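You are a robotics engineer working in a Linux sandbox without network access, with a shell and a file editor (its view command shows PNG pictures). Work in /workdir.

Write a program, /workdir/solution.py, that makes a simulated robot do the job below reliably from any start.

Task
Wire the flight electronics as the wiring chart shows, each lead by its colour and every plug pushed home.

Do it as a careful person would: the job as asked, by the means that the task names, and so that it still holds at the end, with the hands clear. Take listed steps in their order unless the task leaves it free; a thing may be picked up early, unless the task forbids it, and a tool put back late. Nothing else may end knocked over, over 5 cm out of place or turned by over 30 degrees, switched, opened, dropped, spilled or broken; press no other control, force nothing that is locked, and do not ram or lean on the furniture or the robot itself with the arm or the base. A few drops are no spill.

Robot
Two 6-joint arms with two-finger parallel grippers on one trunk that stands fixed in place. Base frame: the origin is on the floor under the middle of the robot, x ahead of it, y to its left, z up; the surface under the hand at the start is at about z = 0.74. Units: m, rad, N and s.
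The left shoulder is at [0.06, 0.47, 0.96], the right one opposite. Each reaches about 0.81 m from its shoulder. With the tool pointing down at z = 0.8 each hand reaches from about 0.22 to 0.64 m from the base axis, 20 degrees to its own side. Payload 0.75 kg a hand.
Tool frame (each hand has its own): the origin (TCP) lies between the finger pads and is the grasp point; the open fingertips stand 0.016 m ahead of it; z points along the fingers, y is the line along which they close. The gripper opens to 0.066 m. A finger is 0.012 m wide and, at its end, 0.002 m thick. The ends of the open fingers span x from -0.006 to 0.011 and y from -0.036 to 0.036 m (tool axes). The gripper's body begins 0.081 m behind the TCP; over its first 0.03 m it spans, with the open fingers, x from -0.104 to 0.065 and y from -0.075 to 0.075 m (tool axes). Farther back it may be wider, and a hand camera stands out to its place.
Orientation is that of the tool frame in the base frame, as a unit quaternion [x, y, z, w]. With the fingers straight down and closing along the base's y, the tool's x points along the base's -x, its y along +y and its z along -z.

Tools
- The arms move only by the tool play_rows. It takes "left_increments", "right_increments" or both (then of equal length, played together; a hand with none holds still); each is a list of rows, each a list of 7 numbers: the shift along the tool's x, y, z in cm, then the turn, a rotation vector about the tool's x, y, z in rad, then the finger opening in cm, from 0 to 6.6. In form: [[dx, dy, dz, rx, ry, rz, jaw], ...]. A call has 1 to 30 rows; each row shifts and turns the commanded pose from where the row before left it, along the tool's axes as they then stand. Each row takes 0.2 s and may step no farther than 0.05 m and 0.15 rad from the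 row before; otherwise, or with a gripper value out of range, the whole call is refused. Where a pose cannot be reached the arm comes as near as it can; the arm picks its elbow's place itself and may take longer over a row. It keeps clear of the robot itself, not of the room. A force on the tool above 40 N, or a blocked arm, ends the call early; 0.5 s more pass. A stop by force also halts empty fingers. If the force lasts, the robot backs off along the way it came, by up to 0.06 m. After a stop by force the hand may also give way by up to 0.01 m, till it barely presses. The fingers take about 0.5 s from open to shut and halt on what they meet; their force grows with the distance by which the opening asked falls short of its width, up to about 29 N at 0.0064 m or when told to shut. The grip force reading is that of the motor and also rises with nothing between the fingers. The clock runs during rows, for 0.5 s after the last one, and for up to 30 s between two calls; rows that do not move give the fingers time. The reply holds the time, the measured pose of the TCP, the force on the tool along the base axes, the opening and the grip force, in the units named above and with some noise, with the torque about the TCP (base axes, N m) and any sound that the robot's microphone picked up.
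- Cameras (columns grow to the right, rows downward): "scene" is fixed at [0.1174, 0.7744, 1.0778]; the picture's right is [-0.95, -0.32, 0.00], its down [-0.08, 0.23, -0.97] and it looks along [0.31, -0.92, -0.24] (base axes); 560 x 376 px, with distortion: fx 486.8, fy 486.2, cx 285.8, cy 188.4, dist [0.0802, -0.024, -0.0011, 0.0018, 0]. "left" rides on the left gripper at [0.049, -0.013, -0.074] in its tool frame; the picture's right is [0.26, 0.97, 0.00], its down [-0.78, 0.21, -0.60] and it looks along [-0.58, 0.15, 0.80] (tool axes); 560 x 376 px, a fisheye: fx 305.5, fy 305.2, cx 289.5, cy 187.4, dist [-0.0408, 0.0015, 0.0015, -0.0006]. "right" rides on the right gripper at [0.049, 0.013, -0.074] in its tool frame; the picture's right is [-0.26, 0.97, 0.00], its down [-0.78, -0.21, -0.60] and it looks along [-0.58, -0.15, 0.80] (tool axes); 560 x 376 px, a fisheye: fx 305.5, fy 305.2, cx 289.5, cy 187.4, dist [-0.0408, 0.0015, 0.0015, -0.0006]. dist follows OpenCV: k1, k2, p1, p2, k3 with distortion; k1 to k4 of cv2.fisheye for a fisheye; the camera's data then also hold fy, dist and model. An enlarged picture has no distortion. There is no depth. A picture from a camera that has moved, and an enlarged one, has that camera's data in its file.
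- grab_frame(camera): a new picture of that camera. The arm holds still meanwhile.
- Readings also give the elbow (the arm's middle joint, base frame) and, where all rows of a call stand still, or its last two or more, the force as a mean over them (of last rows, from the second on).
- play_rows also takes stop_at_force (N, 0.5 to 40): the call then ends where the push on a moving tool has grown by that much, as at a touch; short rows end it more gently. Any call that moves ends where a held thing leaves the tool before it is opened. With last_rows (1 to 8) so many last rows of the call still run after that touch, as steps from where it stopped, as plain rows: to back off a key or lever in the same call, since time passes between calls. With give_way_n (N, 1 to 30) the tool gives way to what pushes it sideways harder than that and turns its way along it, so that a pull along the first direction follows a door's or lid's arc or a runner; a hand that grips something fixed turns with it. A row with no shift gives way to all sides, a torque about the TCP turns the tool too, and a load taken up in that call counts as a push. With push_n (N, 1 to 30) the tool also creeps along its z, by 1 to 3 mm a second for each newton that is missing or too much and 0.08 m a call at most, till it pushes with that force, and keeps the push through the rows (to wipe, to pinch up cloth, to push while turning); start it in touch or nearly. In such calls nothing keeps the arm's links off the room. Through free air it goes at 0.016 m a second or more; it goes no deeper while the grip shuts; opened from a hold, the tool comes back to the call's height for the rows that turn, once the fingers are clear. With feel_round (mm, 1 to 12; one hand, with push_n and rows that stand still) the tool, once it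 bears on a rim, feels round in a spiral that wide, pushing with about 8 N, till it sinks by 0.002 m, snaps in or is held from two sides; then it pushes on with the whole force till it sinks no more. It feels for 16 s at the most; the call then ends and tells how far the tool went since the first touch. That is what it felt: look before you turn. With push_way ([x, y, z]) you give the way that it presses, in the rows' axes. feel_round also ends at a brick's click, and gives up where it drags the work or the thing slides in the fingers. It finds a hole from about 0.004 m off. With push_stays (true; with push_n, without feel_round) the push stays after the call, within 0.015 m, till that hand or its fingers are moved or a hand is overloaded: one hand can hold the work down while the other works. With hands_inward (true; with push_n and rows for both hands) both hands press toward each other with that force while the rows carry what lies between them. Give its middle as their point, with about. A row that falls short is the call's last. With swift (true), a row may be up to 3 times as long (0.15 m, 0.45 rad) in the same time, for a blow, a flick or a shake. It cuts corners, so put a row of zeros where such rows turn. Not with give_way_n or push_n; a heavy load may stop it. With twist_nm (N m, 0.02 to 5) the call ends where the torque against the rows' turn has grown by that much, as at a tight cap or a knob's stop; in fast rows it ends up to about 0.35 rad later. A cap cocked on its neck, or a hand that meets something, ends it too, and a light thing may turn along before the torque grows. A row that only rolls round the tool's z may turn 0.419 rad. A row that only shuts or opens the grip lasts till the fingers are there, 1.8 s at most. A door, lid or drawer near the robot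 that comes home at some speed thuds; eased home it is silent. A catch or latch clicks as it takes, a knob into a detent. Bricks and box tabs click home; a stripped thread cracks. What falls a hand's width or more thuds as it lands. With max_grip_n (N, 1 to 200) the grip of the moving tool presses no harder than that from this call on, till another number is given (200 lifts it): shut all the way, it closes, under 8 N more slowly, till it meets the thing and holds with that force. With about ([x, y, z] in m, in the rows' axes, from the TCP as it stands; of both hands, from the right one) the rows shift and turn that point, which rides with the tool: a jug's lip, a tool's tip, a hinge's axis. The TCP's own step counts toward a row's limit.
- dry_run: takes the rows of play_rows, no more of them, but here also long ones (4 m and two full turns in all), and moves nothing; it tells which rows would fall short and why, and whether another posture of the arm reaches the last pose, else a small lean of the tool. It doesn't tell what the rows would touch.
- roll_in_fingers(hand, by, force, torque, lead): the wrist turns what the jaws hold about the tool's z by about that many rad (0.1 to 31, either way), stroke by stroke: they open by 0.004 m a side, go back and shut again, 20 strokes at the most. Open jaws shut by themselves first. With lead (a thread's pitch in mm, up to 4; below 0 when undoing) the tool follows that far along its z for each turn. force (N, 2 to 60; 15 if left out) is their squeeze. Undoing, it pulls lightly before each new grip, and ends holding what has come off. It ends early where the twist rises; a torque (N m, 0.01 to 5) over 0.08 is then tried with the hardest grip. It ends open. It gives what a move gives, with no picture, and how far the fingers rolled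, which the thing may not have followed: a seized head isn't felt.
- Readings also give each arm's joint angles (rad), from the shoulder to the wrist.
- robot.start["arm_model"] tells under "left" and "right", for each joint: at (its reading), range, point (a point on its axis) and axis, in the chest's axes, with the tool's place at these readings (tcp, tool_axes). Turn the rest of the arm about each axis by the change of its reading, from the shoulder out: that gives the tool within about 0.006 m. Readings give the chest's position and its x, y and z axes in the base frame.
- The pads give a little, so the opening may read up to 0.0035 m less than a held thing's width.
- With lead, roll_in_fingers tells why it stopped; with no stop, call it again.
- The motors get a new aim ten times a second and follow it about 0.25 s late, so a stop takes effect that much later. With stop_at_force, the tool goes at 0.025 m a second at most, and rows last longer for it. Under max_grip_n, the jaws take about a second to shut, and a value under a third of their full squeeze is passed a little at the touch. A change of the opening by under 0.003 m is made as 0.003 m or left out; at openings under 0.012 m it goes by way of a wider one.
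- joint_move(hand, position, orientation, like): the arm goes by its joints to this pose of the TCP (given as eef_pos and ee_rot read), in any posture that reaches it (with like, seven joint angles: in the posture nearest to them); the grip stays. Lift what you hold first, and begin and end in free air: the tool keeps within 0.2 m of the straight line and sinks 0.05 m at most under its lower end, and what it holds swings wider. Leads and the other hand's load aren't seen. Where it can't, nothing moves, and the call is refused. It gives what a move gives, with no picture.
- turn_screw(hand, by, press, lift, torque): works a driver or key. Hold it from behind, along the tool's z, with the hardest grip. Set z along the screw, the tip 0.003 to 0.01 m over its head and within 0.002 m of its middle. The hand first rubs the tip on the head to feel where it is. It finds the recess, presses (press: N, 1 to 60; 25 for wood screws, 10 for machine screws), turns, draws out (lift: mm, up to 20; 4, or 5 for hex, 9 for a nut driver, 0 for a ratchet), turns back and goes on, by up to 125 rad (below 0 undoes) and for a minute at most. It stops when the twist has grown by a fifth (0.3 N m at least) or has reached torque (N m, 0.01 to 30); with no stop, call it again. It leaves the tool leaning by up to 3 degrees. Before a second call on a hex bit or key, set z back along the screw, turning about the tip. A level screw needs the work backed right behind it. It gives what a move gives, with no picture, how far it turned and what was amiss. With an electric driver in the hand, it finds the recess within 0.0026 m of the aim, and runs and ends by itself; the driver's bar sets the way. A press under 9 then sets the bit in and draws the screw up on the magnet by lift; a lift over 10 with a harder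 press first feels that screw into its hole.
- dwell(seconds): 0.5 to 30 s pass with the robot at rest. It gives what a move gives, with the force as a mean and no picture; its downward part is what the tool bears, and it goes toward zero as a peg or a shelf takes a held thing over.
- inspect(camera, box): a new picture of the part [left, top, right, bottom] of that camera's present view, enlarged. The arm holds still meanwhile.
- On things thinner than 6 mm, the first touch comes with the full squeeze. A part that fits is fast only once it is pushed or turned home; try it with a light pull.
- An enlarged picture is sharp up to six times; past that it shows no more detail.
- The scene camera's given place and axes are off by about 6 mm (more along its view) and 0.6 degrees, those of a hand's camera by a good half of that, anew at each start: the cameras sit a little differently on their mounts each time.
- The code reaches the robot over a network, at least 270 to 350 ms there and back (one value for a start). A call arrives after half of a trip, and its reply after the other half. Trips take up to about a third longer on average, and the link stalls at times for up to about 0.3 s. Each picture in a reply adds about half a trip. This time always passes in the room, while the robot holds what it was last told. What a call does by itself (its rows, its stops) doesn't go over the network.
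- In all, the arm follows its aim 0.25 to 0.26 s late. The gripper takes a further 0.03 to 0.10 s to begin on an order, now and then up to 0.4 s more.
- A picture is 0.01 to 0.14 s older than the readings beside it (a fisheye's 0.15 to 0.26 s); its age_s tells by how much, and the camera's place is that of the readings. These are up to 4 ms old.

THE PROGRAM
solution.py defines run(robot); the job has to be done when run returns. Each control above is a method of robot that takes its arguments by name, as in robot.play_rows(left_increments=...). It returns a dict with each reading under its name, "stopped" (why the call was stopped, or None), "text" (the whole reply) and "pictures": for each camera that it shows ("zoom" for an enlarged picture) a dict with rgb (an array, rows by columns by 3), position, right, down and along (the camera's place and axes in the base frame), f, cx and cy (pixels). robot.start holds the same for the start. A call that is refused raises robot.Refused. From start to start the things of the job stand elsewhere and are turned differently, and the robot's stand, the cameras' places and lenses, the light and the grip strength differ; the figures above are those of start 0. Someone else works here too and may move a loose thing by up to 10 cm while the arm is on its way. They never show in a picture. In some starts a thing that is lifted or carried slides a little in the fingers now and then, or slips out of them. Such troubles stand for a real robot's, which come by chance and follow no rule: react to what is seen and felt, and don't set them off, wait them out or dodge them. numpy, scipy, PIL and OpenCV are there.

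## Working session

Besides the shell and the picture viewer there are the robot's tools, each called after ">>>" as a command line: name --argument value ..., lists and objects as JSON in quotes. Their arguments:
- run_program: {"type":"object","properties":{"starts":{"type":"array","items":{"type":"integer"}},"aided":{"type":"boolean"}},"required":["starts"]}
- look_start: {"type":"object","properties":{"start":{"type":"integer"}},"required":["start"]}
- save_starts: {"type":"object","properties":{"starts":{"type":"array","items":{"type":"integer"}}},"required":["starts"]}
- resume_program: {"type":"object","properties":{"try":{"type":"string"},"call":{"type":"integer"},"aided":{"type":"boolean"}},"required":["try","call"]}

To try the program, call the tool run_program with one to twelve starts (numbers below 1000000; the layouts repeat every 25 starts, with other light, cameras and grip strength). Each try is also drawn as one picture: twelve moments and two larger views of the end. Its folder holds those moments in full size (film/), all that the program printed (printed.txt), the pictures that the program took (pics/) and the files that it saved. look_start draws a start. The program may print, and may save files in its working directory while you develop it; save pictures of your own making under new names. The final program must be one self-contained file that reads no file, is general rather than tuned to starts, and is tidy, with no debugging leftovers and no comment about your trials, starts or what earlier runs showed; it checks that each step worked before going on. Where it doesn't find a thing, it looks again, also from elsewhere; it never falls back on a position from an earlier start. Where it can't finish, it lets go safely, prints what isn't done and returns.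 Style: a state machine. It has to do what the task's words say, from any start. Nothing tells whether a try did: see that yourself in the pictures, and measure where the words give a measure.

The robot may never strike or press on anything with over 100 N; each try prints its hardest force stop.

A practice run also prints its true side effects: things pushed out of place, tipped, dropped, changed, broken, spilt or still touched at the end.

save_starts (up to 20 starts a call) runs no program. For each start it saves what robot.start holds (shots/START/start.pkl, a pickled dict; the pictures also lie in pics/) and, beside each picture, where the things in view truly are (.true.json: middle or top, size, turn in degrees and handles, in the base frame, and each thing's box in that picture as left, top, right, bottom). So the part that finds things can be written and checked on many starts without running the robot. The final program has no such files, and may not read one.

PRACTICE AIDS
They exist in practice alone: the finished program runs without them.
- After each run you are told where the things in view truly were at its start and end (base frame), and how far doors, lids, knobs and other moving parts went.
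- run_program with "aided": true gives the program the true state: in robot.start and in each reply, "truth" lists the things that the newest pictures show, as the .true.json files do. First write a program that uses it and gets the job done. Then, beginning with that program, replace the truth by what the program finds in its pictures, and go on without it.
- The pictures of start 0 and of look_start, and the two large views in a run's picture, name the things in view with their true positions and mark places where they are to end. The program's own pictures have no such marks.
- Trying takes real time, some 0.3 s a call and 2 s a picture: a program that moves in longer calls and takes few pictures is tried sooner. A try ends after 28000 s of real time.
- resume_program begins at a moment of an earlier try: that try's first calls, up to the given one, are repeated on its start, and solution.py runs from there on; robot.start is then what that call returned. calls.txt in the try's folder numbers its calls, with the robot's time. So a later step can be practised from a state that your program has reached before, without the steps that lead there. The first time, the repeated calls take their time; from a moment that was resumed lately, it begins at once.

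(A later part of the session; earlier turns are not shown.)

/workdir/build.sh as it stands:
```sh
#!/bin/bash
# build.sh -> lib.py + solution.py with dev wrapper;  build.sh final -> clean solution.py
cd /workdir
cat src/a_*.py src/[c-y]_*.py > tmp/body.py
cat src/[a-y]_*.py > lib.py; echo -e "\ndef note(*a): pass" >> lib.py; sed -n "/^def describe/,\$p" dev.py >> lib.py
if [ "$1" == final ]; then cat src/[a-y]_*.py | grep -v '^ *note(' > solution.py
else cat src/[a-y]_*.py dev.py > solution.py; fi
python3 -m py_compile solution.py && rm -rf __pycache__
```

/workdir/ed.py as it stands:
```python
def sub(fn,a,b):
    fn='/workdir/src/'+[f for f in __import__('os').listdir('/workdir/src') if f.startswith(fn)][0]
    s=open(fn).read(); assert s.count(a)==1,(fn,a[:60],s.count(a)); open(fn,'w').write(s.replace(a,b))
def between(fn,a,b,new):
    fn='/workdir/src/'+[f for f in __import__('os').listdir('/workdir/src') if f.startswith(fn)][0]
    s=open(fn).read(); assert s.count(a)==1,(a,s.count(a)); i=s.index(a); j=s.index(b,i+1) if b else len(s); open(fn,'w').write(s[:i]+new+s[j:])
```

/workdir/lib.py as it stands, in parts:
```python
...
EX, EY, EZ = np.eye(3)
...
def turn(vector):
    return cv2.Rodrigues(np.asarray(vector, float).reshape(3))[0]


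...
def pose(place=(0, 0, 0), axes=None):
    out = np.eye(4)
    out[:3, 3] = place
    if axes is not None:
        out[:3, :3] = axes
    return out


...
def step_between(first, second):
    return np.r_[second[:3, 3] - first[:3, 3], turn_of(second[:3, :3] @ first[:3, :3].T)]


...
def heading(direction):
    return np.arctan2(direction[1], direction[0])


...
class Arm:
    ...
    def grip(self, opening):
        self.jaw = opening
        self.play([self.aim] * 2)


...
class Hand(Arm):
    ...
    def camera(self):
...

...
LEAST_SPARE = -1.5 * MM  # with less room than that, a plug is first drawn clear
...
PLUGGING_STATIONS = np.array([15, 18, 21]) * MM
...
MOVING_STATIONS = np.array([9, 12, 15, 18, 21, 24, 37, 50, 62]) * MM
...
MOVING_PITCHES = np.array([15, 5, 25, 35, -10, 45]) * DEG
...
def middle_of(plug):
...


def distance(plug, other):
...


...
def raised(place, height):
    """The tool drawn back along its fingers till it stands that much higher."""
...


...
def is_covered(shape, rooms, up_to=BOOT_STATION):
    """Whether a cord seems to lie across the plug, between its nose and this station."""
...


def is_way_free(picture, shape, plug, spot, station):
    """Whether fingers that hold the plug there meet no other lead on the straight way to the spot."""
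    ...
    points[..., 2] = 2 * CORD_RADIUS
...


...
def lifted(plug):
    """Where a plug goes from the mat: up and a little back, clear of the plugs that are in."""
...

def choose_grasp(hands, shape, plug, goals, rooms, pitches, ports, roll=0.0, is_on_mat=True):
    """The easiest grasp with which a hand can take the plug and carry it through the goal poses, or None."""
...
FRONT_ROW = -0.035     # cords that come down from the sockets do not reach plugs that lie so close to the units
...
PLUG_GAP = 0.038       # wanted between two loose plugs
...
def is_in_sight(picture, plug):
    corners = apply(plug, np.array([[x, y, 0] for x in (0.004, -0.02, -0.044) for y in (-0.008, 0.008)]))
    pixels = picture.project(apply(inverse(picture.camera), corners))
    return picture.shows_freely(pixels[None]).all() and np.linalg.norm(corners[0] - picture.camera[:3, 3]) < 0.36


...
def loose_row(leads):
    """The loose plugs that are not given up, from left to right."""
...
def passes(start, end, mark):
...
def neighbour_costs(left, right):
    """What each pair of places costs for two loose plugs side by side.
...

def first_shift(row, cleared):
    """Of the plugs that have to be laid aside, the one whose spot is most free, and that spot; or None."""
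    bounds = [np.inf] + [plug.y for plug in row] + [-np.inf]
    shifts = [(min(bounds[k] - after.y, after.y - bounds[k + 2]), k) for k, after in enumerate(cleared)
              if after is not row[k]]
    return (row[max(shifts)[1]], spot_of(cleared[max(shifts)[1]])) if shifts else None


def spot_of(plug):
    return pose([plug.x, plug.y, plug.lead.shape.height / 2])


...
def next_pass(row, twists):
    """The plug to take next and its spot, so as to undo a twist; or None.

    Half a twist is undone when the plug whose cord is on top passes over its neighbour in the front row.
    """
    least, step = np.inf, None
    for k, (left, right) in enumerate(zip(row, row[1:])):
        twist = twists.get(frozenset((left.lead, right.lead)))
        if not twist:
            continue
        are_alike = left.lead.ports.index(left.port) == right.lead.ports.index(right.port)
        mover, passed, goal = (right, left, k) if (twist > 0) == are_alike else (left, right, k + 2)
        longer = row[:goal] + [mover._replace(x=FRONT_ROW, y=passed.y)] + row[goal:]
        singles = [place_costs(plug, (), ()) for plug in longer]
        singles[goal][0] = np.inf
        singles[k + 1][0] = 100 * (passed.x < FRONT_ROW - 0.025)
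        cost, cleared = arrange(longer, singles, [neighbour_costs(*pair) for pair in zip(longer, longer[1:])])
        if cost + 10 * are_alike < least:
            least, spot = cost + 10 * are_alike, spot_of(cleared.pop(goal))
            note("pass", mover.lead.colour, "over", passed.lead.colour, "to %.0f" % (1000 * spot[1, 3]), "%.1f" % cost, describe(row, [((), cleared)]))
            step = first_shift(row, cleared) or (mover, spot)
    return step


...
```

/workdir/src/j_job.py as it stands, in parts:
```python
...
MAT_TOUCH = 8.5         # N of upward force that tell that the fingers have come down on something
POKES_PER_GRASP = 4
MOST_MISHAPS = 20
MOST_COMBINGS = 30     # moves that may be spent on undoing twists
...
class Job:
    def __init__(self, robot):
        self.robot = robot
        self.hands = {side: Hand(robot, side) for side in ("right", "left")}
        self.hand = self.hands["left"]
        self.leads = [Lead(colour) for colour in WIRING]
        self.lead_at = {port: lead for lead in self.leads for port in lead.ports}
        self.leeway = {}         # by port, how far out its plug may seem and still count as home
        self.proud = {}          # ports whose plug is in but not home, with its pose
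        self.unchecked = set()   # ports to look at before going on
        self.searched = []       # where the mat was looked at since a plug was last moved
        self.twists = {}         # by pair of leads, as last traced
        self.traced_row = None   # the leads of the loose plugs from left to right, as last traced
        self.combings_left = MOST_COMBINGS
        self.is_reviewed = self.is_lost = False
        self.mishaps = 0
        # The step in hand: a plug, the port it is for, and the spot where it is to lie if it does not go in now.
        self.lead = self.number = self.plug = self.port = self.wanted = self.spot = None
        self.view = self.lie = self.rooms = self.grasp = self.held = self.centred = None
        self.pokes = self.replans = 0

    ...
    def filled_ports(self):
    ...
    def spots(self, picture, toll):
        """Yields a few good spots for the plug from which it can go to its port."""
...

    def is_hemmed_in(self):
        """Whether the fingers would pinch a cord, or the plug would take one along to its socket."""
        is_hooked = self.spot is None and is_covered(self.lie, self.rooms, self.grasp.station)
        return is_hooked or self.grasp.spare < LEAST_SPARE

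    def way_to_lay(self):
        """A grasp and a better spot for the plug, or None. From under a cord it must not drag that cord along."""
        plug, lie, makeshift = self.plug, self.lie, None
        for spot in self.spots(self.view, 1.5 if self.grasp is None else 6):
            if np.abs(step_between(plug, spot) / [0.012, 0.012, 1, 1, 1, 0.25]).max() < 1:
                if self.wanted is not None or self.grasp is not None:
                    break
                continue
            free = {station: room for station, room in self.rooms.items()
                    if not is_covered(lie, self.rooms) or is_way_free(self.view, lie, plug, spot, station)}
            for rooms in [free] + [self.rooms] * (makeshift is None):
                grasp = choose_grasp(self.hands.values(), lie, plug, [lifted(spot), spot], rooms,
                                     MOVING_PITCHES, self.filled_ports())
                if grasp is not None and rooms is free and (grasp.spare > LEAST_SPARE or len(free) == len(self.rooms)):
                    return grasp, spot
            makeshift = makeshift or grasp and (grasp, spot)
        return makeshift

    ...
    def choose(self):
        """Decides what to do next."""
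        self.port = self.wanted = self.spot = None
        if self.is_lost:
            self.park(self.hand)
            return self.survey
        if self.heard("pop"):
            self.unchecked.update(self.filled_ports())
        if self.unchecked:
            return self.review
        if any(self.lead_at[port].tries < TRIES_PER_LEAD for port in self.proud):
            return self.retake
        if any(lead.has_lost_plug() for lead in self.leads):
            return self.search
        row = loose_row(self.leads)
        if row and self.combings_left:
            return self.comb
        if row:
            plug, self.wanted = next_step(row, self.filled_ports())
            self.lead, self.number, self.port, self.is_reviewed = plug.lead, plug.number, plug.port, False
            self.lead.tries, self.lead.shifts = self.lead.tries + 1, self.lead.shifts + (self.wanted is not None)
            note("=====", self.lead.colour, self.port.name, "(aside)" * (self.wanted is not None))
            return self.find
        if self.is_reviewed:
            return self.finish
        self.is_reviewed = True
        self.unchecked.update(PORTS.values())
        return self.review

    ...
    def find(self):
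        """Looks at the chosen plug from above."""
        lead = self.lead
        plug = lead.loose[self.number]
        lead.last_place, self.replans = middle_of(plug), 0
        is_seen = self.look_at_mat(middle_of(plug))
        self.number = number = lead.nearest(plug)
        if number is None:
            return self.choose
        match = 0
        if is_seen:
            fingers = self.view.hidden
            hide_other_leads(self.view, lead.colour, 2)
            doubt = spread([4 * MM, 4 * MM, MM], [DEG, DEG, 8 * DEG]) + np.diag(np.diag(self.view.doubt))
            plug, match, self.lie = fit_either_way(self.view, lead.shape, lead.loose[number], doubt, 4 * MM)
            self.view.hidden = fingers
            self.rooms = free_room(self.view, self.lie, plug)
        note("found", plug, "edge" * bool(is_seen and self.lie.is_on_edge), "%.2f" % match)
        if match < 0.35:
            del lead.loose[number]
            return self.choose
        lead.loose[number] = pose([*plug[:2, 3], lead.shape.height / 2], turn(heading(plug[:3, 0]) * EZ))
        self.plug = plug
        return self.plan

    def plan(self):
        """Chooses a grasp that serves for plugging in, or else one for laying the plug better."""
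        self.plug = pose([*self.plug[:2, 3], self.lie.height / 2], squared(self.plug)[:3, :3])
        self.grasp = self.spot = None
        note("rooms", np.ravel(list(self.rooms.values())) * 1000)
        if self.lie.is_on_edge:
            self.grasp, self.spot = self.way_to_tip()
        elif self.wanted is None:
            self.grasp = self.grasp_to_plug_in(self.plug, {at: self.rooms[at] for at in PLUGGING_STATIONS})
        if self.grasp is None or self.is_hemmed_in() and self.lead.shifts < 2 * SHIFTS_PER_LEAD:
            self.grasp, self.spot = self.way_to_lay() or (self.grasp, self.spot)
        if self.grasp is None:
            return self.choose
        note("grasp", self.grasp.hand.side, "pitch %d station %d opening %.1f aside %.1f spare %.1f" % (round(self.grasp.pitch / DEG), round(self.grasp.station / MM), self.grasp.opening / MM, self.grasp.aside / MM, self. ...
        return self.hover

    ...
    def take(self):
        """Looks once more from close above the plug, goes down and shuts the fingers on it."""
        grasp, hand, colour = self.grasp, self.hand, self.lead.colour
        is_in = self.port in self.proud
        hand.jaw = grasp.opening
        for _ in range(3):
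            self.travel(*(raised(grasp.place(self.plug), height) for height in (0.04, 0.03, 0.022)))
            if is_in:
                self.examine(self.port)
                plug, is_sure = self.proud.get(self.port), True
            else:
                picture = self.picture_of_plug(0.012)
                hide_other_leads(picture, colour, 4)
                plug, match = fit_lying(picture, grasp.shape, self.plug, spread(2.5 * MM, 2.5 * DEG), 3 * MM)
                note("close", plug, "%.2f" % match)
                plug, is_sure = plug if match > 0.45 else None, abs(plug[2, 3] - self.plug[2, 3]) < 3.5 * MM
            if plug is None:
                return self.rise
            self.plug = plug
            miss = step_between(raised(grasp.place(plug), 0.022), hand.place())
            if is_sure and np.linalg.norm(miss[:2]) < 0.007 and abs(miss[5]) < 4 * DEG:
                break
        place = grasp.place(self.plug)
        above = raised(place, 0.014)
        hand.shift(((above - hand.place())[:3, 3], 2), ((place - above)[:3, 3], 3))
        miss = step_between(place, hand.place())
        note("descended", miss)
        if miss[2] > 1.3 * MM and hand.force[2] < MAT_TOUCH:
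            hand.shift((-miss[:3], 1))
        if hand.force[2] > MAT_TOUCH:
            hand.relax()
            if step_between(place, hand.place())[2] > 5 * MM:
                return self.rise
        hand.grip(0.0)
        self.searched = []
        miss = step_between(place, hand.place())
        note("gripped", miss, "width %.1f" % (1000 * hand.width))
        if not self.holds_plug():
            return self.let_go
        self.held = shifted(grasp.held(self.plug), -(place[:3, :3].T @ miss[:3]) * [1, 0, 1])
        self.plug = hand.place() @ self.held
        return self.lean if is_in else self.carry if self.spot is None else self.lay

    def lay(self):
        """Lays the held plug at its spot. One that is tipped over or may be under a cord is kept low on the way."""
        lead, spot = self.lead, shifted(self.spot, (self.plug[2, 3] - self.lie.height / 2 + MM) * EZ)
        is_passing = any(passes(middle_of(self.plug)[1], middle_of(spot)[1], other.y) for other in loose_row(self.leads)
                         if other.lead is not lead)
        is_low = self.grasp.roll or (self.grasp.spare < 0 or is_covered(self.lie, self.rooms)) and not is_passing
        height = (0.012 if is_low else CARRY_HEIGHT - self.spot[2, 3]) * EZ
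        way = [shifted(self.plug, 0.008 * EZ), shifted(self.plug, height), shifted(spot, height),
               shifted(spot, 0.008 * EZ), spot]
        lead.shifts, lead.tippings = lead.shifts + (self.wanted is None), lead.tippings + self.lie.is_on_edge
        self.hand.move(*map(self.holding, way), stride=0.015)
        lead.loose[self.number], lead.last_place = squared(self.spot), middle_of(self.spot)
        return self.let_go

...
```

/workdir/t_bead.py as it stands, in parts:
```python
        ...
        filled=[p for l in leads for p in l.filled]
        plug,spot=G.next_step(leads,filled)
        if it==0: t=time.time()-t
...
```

View /workdir/tmp/a.png

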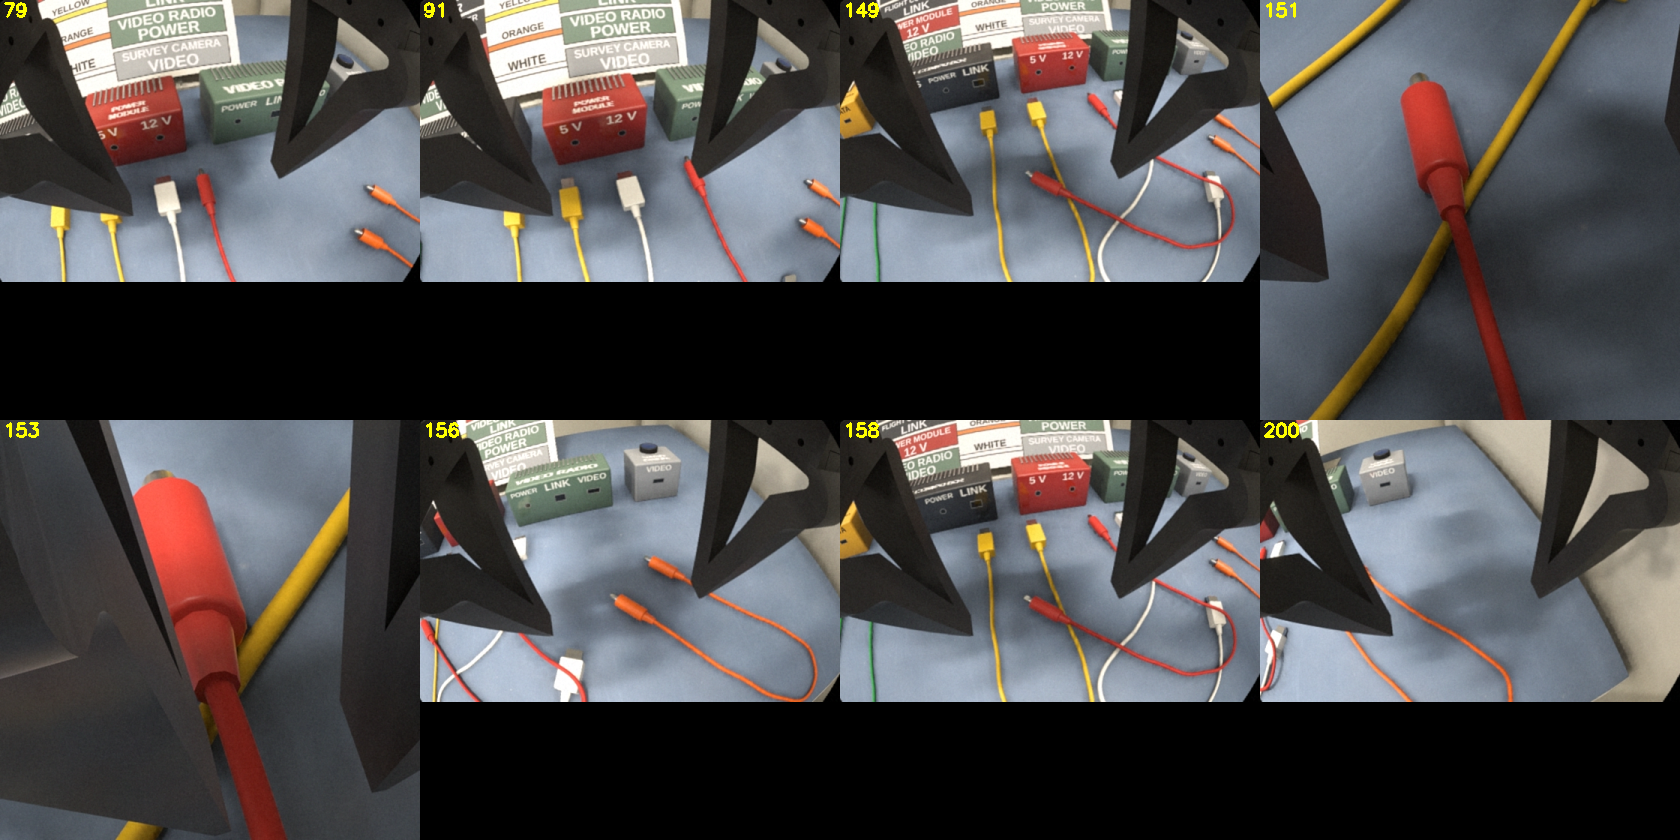

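```bash
cd /workdir && cat > e1.py <<'E'
from ed import *
sub('j','''        hand.jaw = grasp.opening
        for _ in range(3):''','''        hand.jaw = grasp.opening if is_in else max(grasp.opening, CLEAR_VIEW)
        for _ in range(3):''')
sub('j','''        place = grasp.place(self.plug)
        above = raised(place, 0.014)
''','''        if hand.jaw > grasp.opening:
            hand.grip(grasp.opening)
        place = grasp.place(self.plug)
        above = raised(place, 0.014)
''')
sub('j','POKES_PER_GRASP = 4\n','CLEAR_VIEW = 0.025      # fingers that are less open hide too much of the plug under them\nPOKES_PER_GRASP = 4\n')
sub('j','''        hand.grip(0.0)
        self.searched = []
''','''        hand.grip(0.0)
''')
sub('j','''            return self.search
        row = loose_row(self.leads)
''','''            return self.search
        row, self.searched = loose_row(self.leads), []
''')
sub('j','''        self.searched = []       # where the mat was looked at since a plug was last moved
''','''        self.searched = []       # where the mat was looked at in the search for a plug
        self.shunned = set()     # the stations at which the chosen plug could not be taken
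''')
sub('i','picture.camera[:3, 3]) < 0.36','picture.camera[:3, 3]) < 0.29')
sub('j','''        lead.loose[number] = pose([*plug[:2, 3], lead.shape.height / 2], turn(heading(plug[:3, 0]) * EZ))
        self.plug = plug
''','''        lead.loose[number] = pose([*plug[:2, 3], lead.shape.height / 2], turn(heading(plug[:3, 0]) * EZ))
        is_unmoved = self.grasp is not None and distance(plug, self.plug) < 0.008
        self.plug, self.shunned = plug, self.shunned | {self.grasp.station} if is_unmoved else set()
''')
sub('j','''{at: self.rooms[at] for at in PLUGGING_STATIONS})''','''self.rooms_at(PLUGGING_STATIONS))''')
sub('j','''    def is_hemmed_in(self):''','''    def rooms_at(self, stations):
        return {station: self.rooms[station] for station in stations if station not in self.shunned}

    def is_hemmed_in(self):''')
between('j','''        plug, lie, makeshift = self.plug, self.lie, None''','''            makeshift = makeshift or''','''        plug, lie, rooms, makeshift = self.plug, self.lie, self.rooms_at(MOVING_STATIONS), None
        for spot in self.spots(self.view, 1.5 if self.grasp is None else 6):
            if np.abs(step_between(plug, spot) / [0.012, 0.012, 1, 1, 1, 0.25]).max() < 1:
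                if self.wanted is not None or self.grasp is not None:
                    break
                continue
            free = {station: room for station, room in rooms.items()
                    if not self.is_dragged_to(spot) or is_way_free(self.view, lie, plug, spot, station)}
            for choice in [free] + [rooms] * (makeshift is None):
                grasp = choose_grasp(self.hands.values(), lie, plug, [lifted(spot), spot], choice,
                                     MOVING_PITCHES, self.filled_ports())
                if grasp is not None and choice is free and (grasp.spare > LEAST_SPARE or len(free) == len(rooms)):
                    return grasp, spot
''')
sub('j','''    def way_to_lay(self):''','''    def is_dragged_to(self, spot, spare=0):
        """Whether the plug is kept low on its way: it may be under a cord, and it has no other plug to pass."""
        start, end = middle_of(self.plug)[1], middle_of(spot)[1]
        is_passing = any(passes(start, end, plug.y) for plug in loose_row(self.leads) if plug.lead is not self.lead)
        return (spare < 0 or is_covered(self.lie, self.rooms)) and not is_passing

    def way_to_lay(self):''')
between('j','''        is_passing = any(passes(middle_of(self.plug)[1]''','''        height = (0.012''','''        is_low = self.grasp.roll or self.is_dragged_to(spot, self.grasp.spare)
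''')
sub('i','''        singles[goal][0] = np.inf
        singles[k + 1][0] = 100 * (passed.x < FRONT_ROW - 0.025)
''','''        for plug, costs in zip(longer, singles):
            costs[0] = 100 * (plug.lead in pair and plug is not mover and plug.x < FRONT_ROW - 0.04)
        singles[goal][0] = np.inf
''')
sub('i','''        twist = twists.get(frozenset((left.lead, right.lead)))
''','''        pair = frozenset((left.lead, right.lead))
        twist = twists.get(pair)
''')
sub('i','[neighbour_costs(*pair) for pair in zip(longer, longer[1:])]','list(map(neighbour_costs, longer, longer[1:]))')
sub('i','''    Half a twist is undone when the plug whose cord is on top passes over its neighbour in the front row.
''','''    Half a twist is undone when the plug whose cord is on top passes over its neighbour. The two leads' other plugs
    are first brought to the front, where the loops cannot sweep over them.
''')
between('i','def first_shift','def spot_of','''def first_shift(row, cleared):
    """Of the plugs that have to be laid aside, the hindmost one whose spot is free, and that spot; or None."""
    bounds = [np.inf] + [plug.y for plug in row] + [-np.inf]
    shifts = [(min(bounds[k] - after.y, after.y - bounds[k + 2], PLUG_GAP) - 0.1 * row[k].x, k)
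              for k, after in enumerate(cleared) if after is not row[k]]
    return (row[max(shifts)[1]], spot_of(cleared[max(shifts)[1]])) if shifts else None


''')
E
PYTHONPATH=. python3 e1.py; ./build.sh; python3 t_comb.py; sed -i 's/plug,spot=G.next_step(leads,filled)/row=G.loose_row(leads); plug,spot=G.next_step(row,filled) if row else (None,None)/' t_bead.py; grep -n "self.plug = hand.place() @ self.held" src/j_job.py; python3 t_smoke2.py | tail -8
```

```text
7 r1:-174>-200 r0:-114>-160/y w1:-281>-305 w0:-233>-265 r1:-199>-230 w0:-264>-195/r r1:-229>-265 w0:-194>-230 r1:-264>-195/w [0, 0]
    y1@-100 R0R1,w0@-300 w1@-335 O0O1, W1W0, Y0Y1,g0@105 g1@65 B1B0, G1G0
1 g0:95>105 y1:-53>-100 g1:35>-40/y y0:0>-70/g [0]
    g1@65 B1B0, G1G0,w0@-180 r1@-220 R0R1,w0@-300 O0O1, W0, Y0Y1
10 o1:-443>-440 w0:-293>-265 o0:-396>-305/w w0:-264>-225 w1:-342>-265/o g1:21>30 b0:226>225 g0:72>110 b1:174>70/g g0:110>145 b1:70>105 g0:145>70/b [0, 0]
     Y0, R0R1,b0@195 G0G1, B0B1,o1@-475 W1W0,o1@-385 O0O1
22 b0:138>170 g1:74>10 b1:84>90 g0:130>50/b [0]
     Y0,b1@105 G0G1, B0B1, R0R1,w0@-300 O0O1, W0
22 b0:138>210 b1:84>170/g b0:210>250 g0:130>210/b b0:250>290 b1:170>250/g [0]
     Y0, R0R1,w0@-300 O0O1, W0,g1@75 B1B0, G1G0
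555:        self.plug = hand.place() @ self.held
34 STATE comb
34 STATE find
36 STATE plan
36 STATE hover
38 STATE take
    if r.n>45: raise RuntimeError('enough')
RuntimeError: enough
```

```bash
cd /workdir; ls; wc -l src/*.py solution.py; ls runs 2>/dev/null | tail -5
```

```text
bake.py
bias.py
bird.py
boot.pkl
boot.py
build.sh
calib.pkl
calib.py
crop.py
dev.py
e1.py
ed.py
ex1.py
ex2.py
ex3.py
ex4.py
ex5.py
ex6.py
exlib.py
fake.py
geo.py
glyphs.py
gs.py
jl.py
kin.py
lib.py
loc67.pkl
mg.py
mkjob.py
mkwords.py
mont.py
mont2.py
pics
pk.py
plot.py
pr.sh
ps.py
rd.py
rough.py
runs
shots
showlog.py
sm.py
solution.py
src
src_019
src_020
src_023
src_025
src_026
src_029
start0
stiff.py
stiff2.py
sysid.py
t_aim.py
t_ask.py
t_bead.py
t_col.py
t_coll.py
t_comb.py
t_cord.py
t_cov.py
t_cross.py
t_desc.py
t_err.py
t_err2.py
t_err3.py
t_err4.py
t_fing.py
t_fix.py
t_fp.py
t_gap.py
t_gs.py
t_h19.py
t_hover.py
t_hv.py
t_ik.py
t_loc.py
t_loop0.py
t_loop1.py
t_loop2.py
t_plan.py
t_reach.py
t_room.py
t_row.py
t_smoke.py
t_smoke2.py
t_spot.py
t_spread.py
t_sv.py
t_tip.py
t_tipplan.py
t_tone.py
t_view.py
t_white.py
tl.py
tmp
tr.sh
viz.py
words.pkl
   177 src/a_geom.py
    67 src/b_words.py
   195 src/c_bench.py
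   265 src/d_plug.py
   132 src/e_arm.py
   191 src/f_hand.py
   194 src/g_plan.py
   121 src/h_cords.py
   274 src/i_order.py
   722 src/j_job.py
  2398 solution.py
  4736 total
030_start47
030_start58
030_start62
030_start64
030_start66
```

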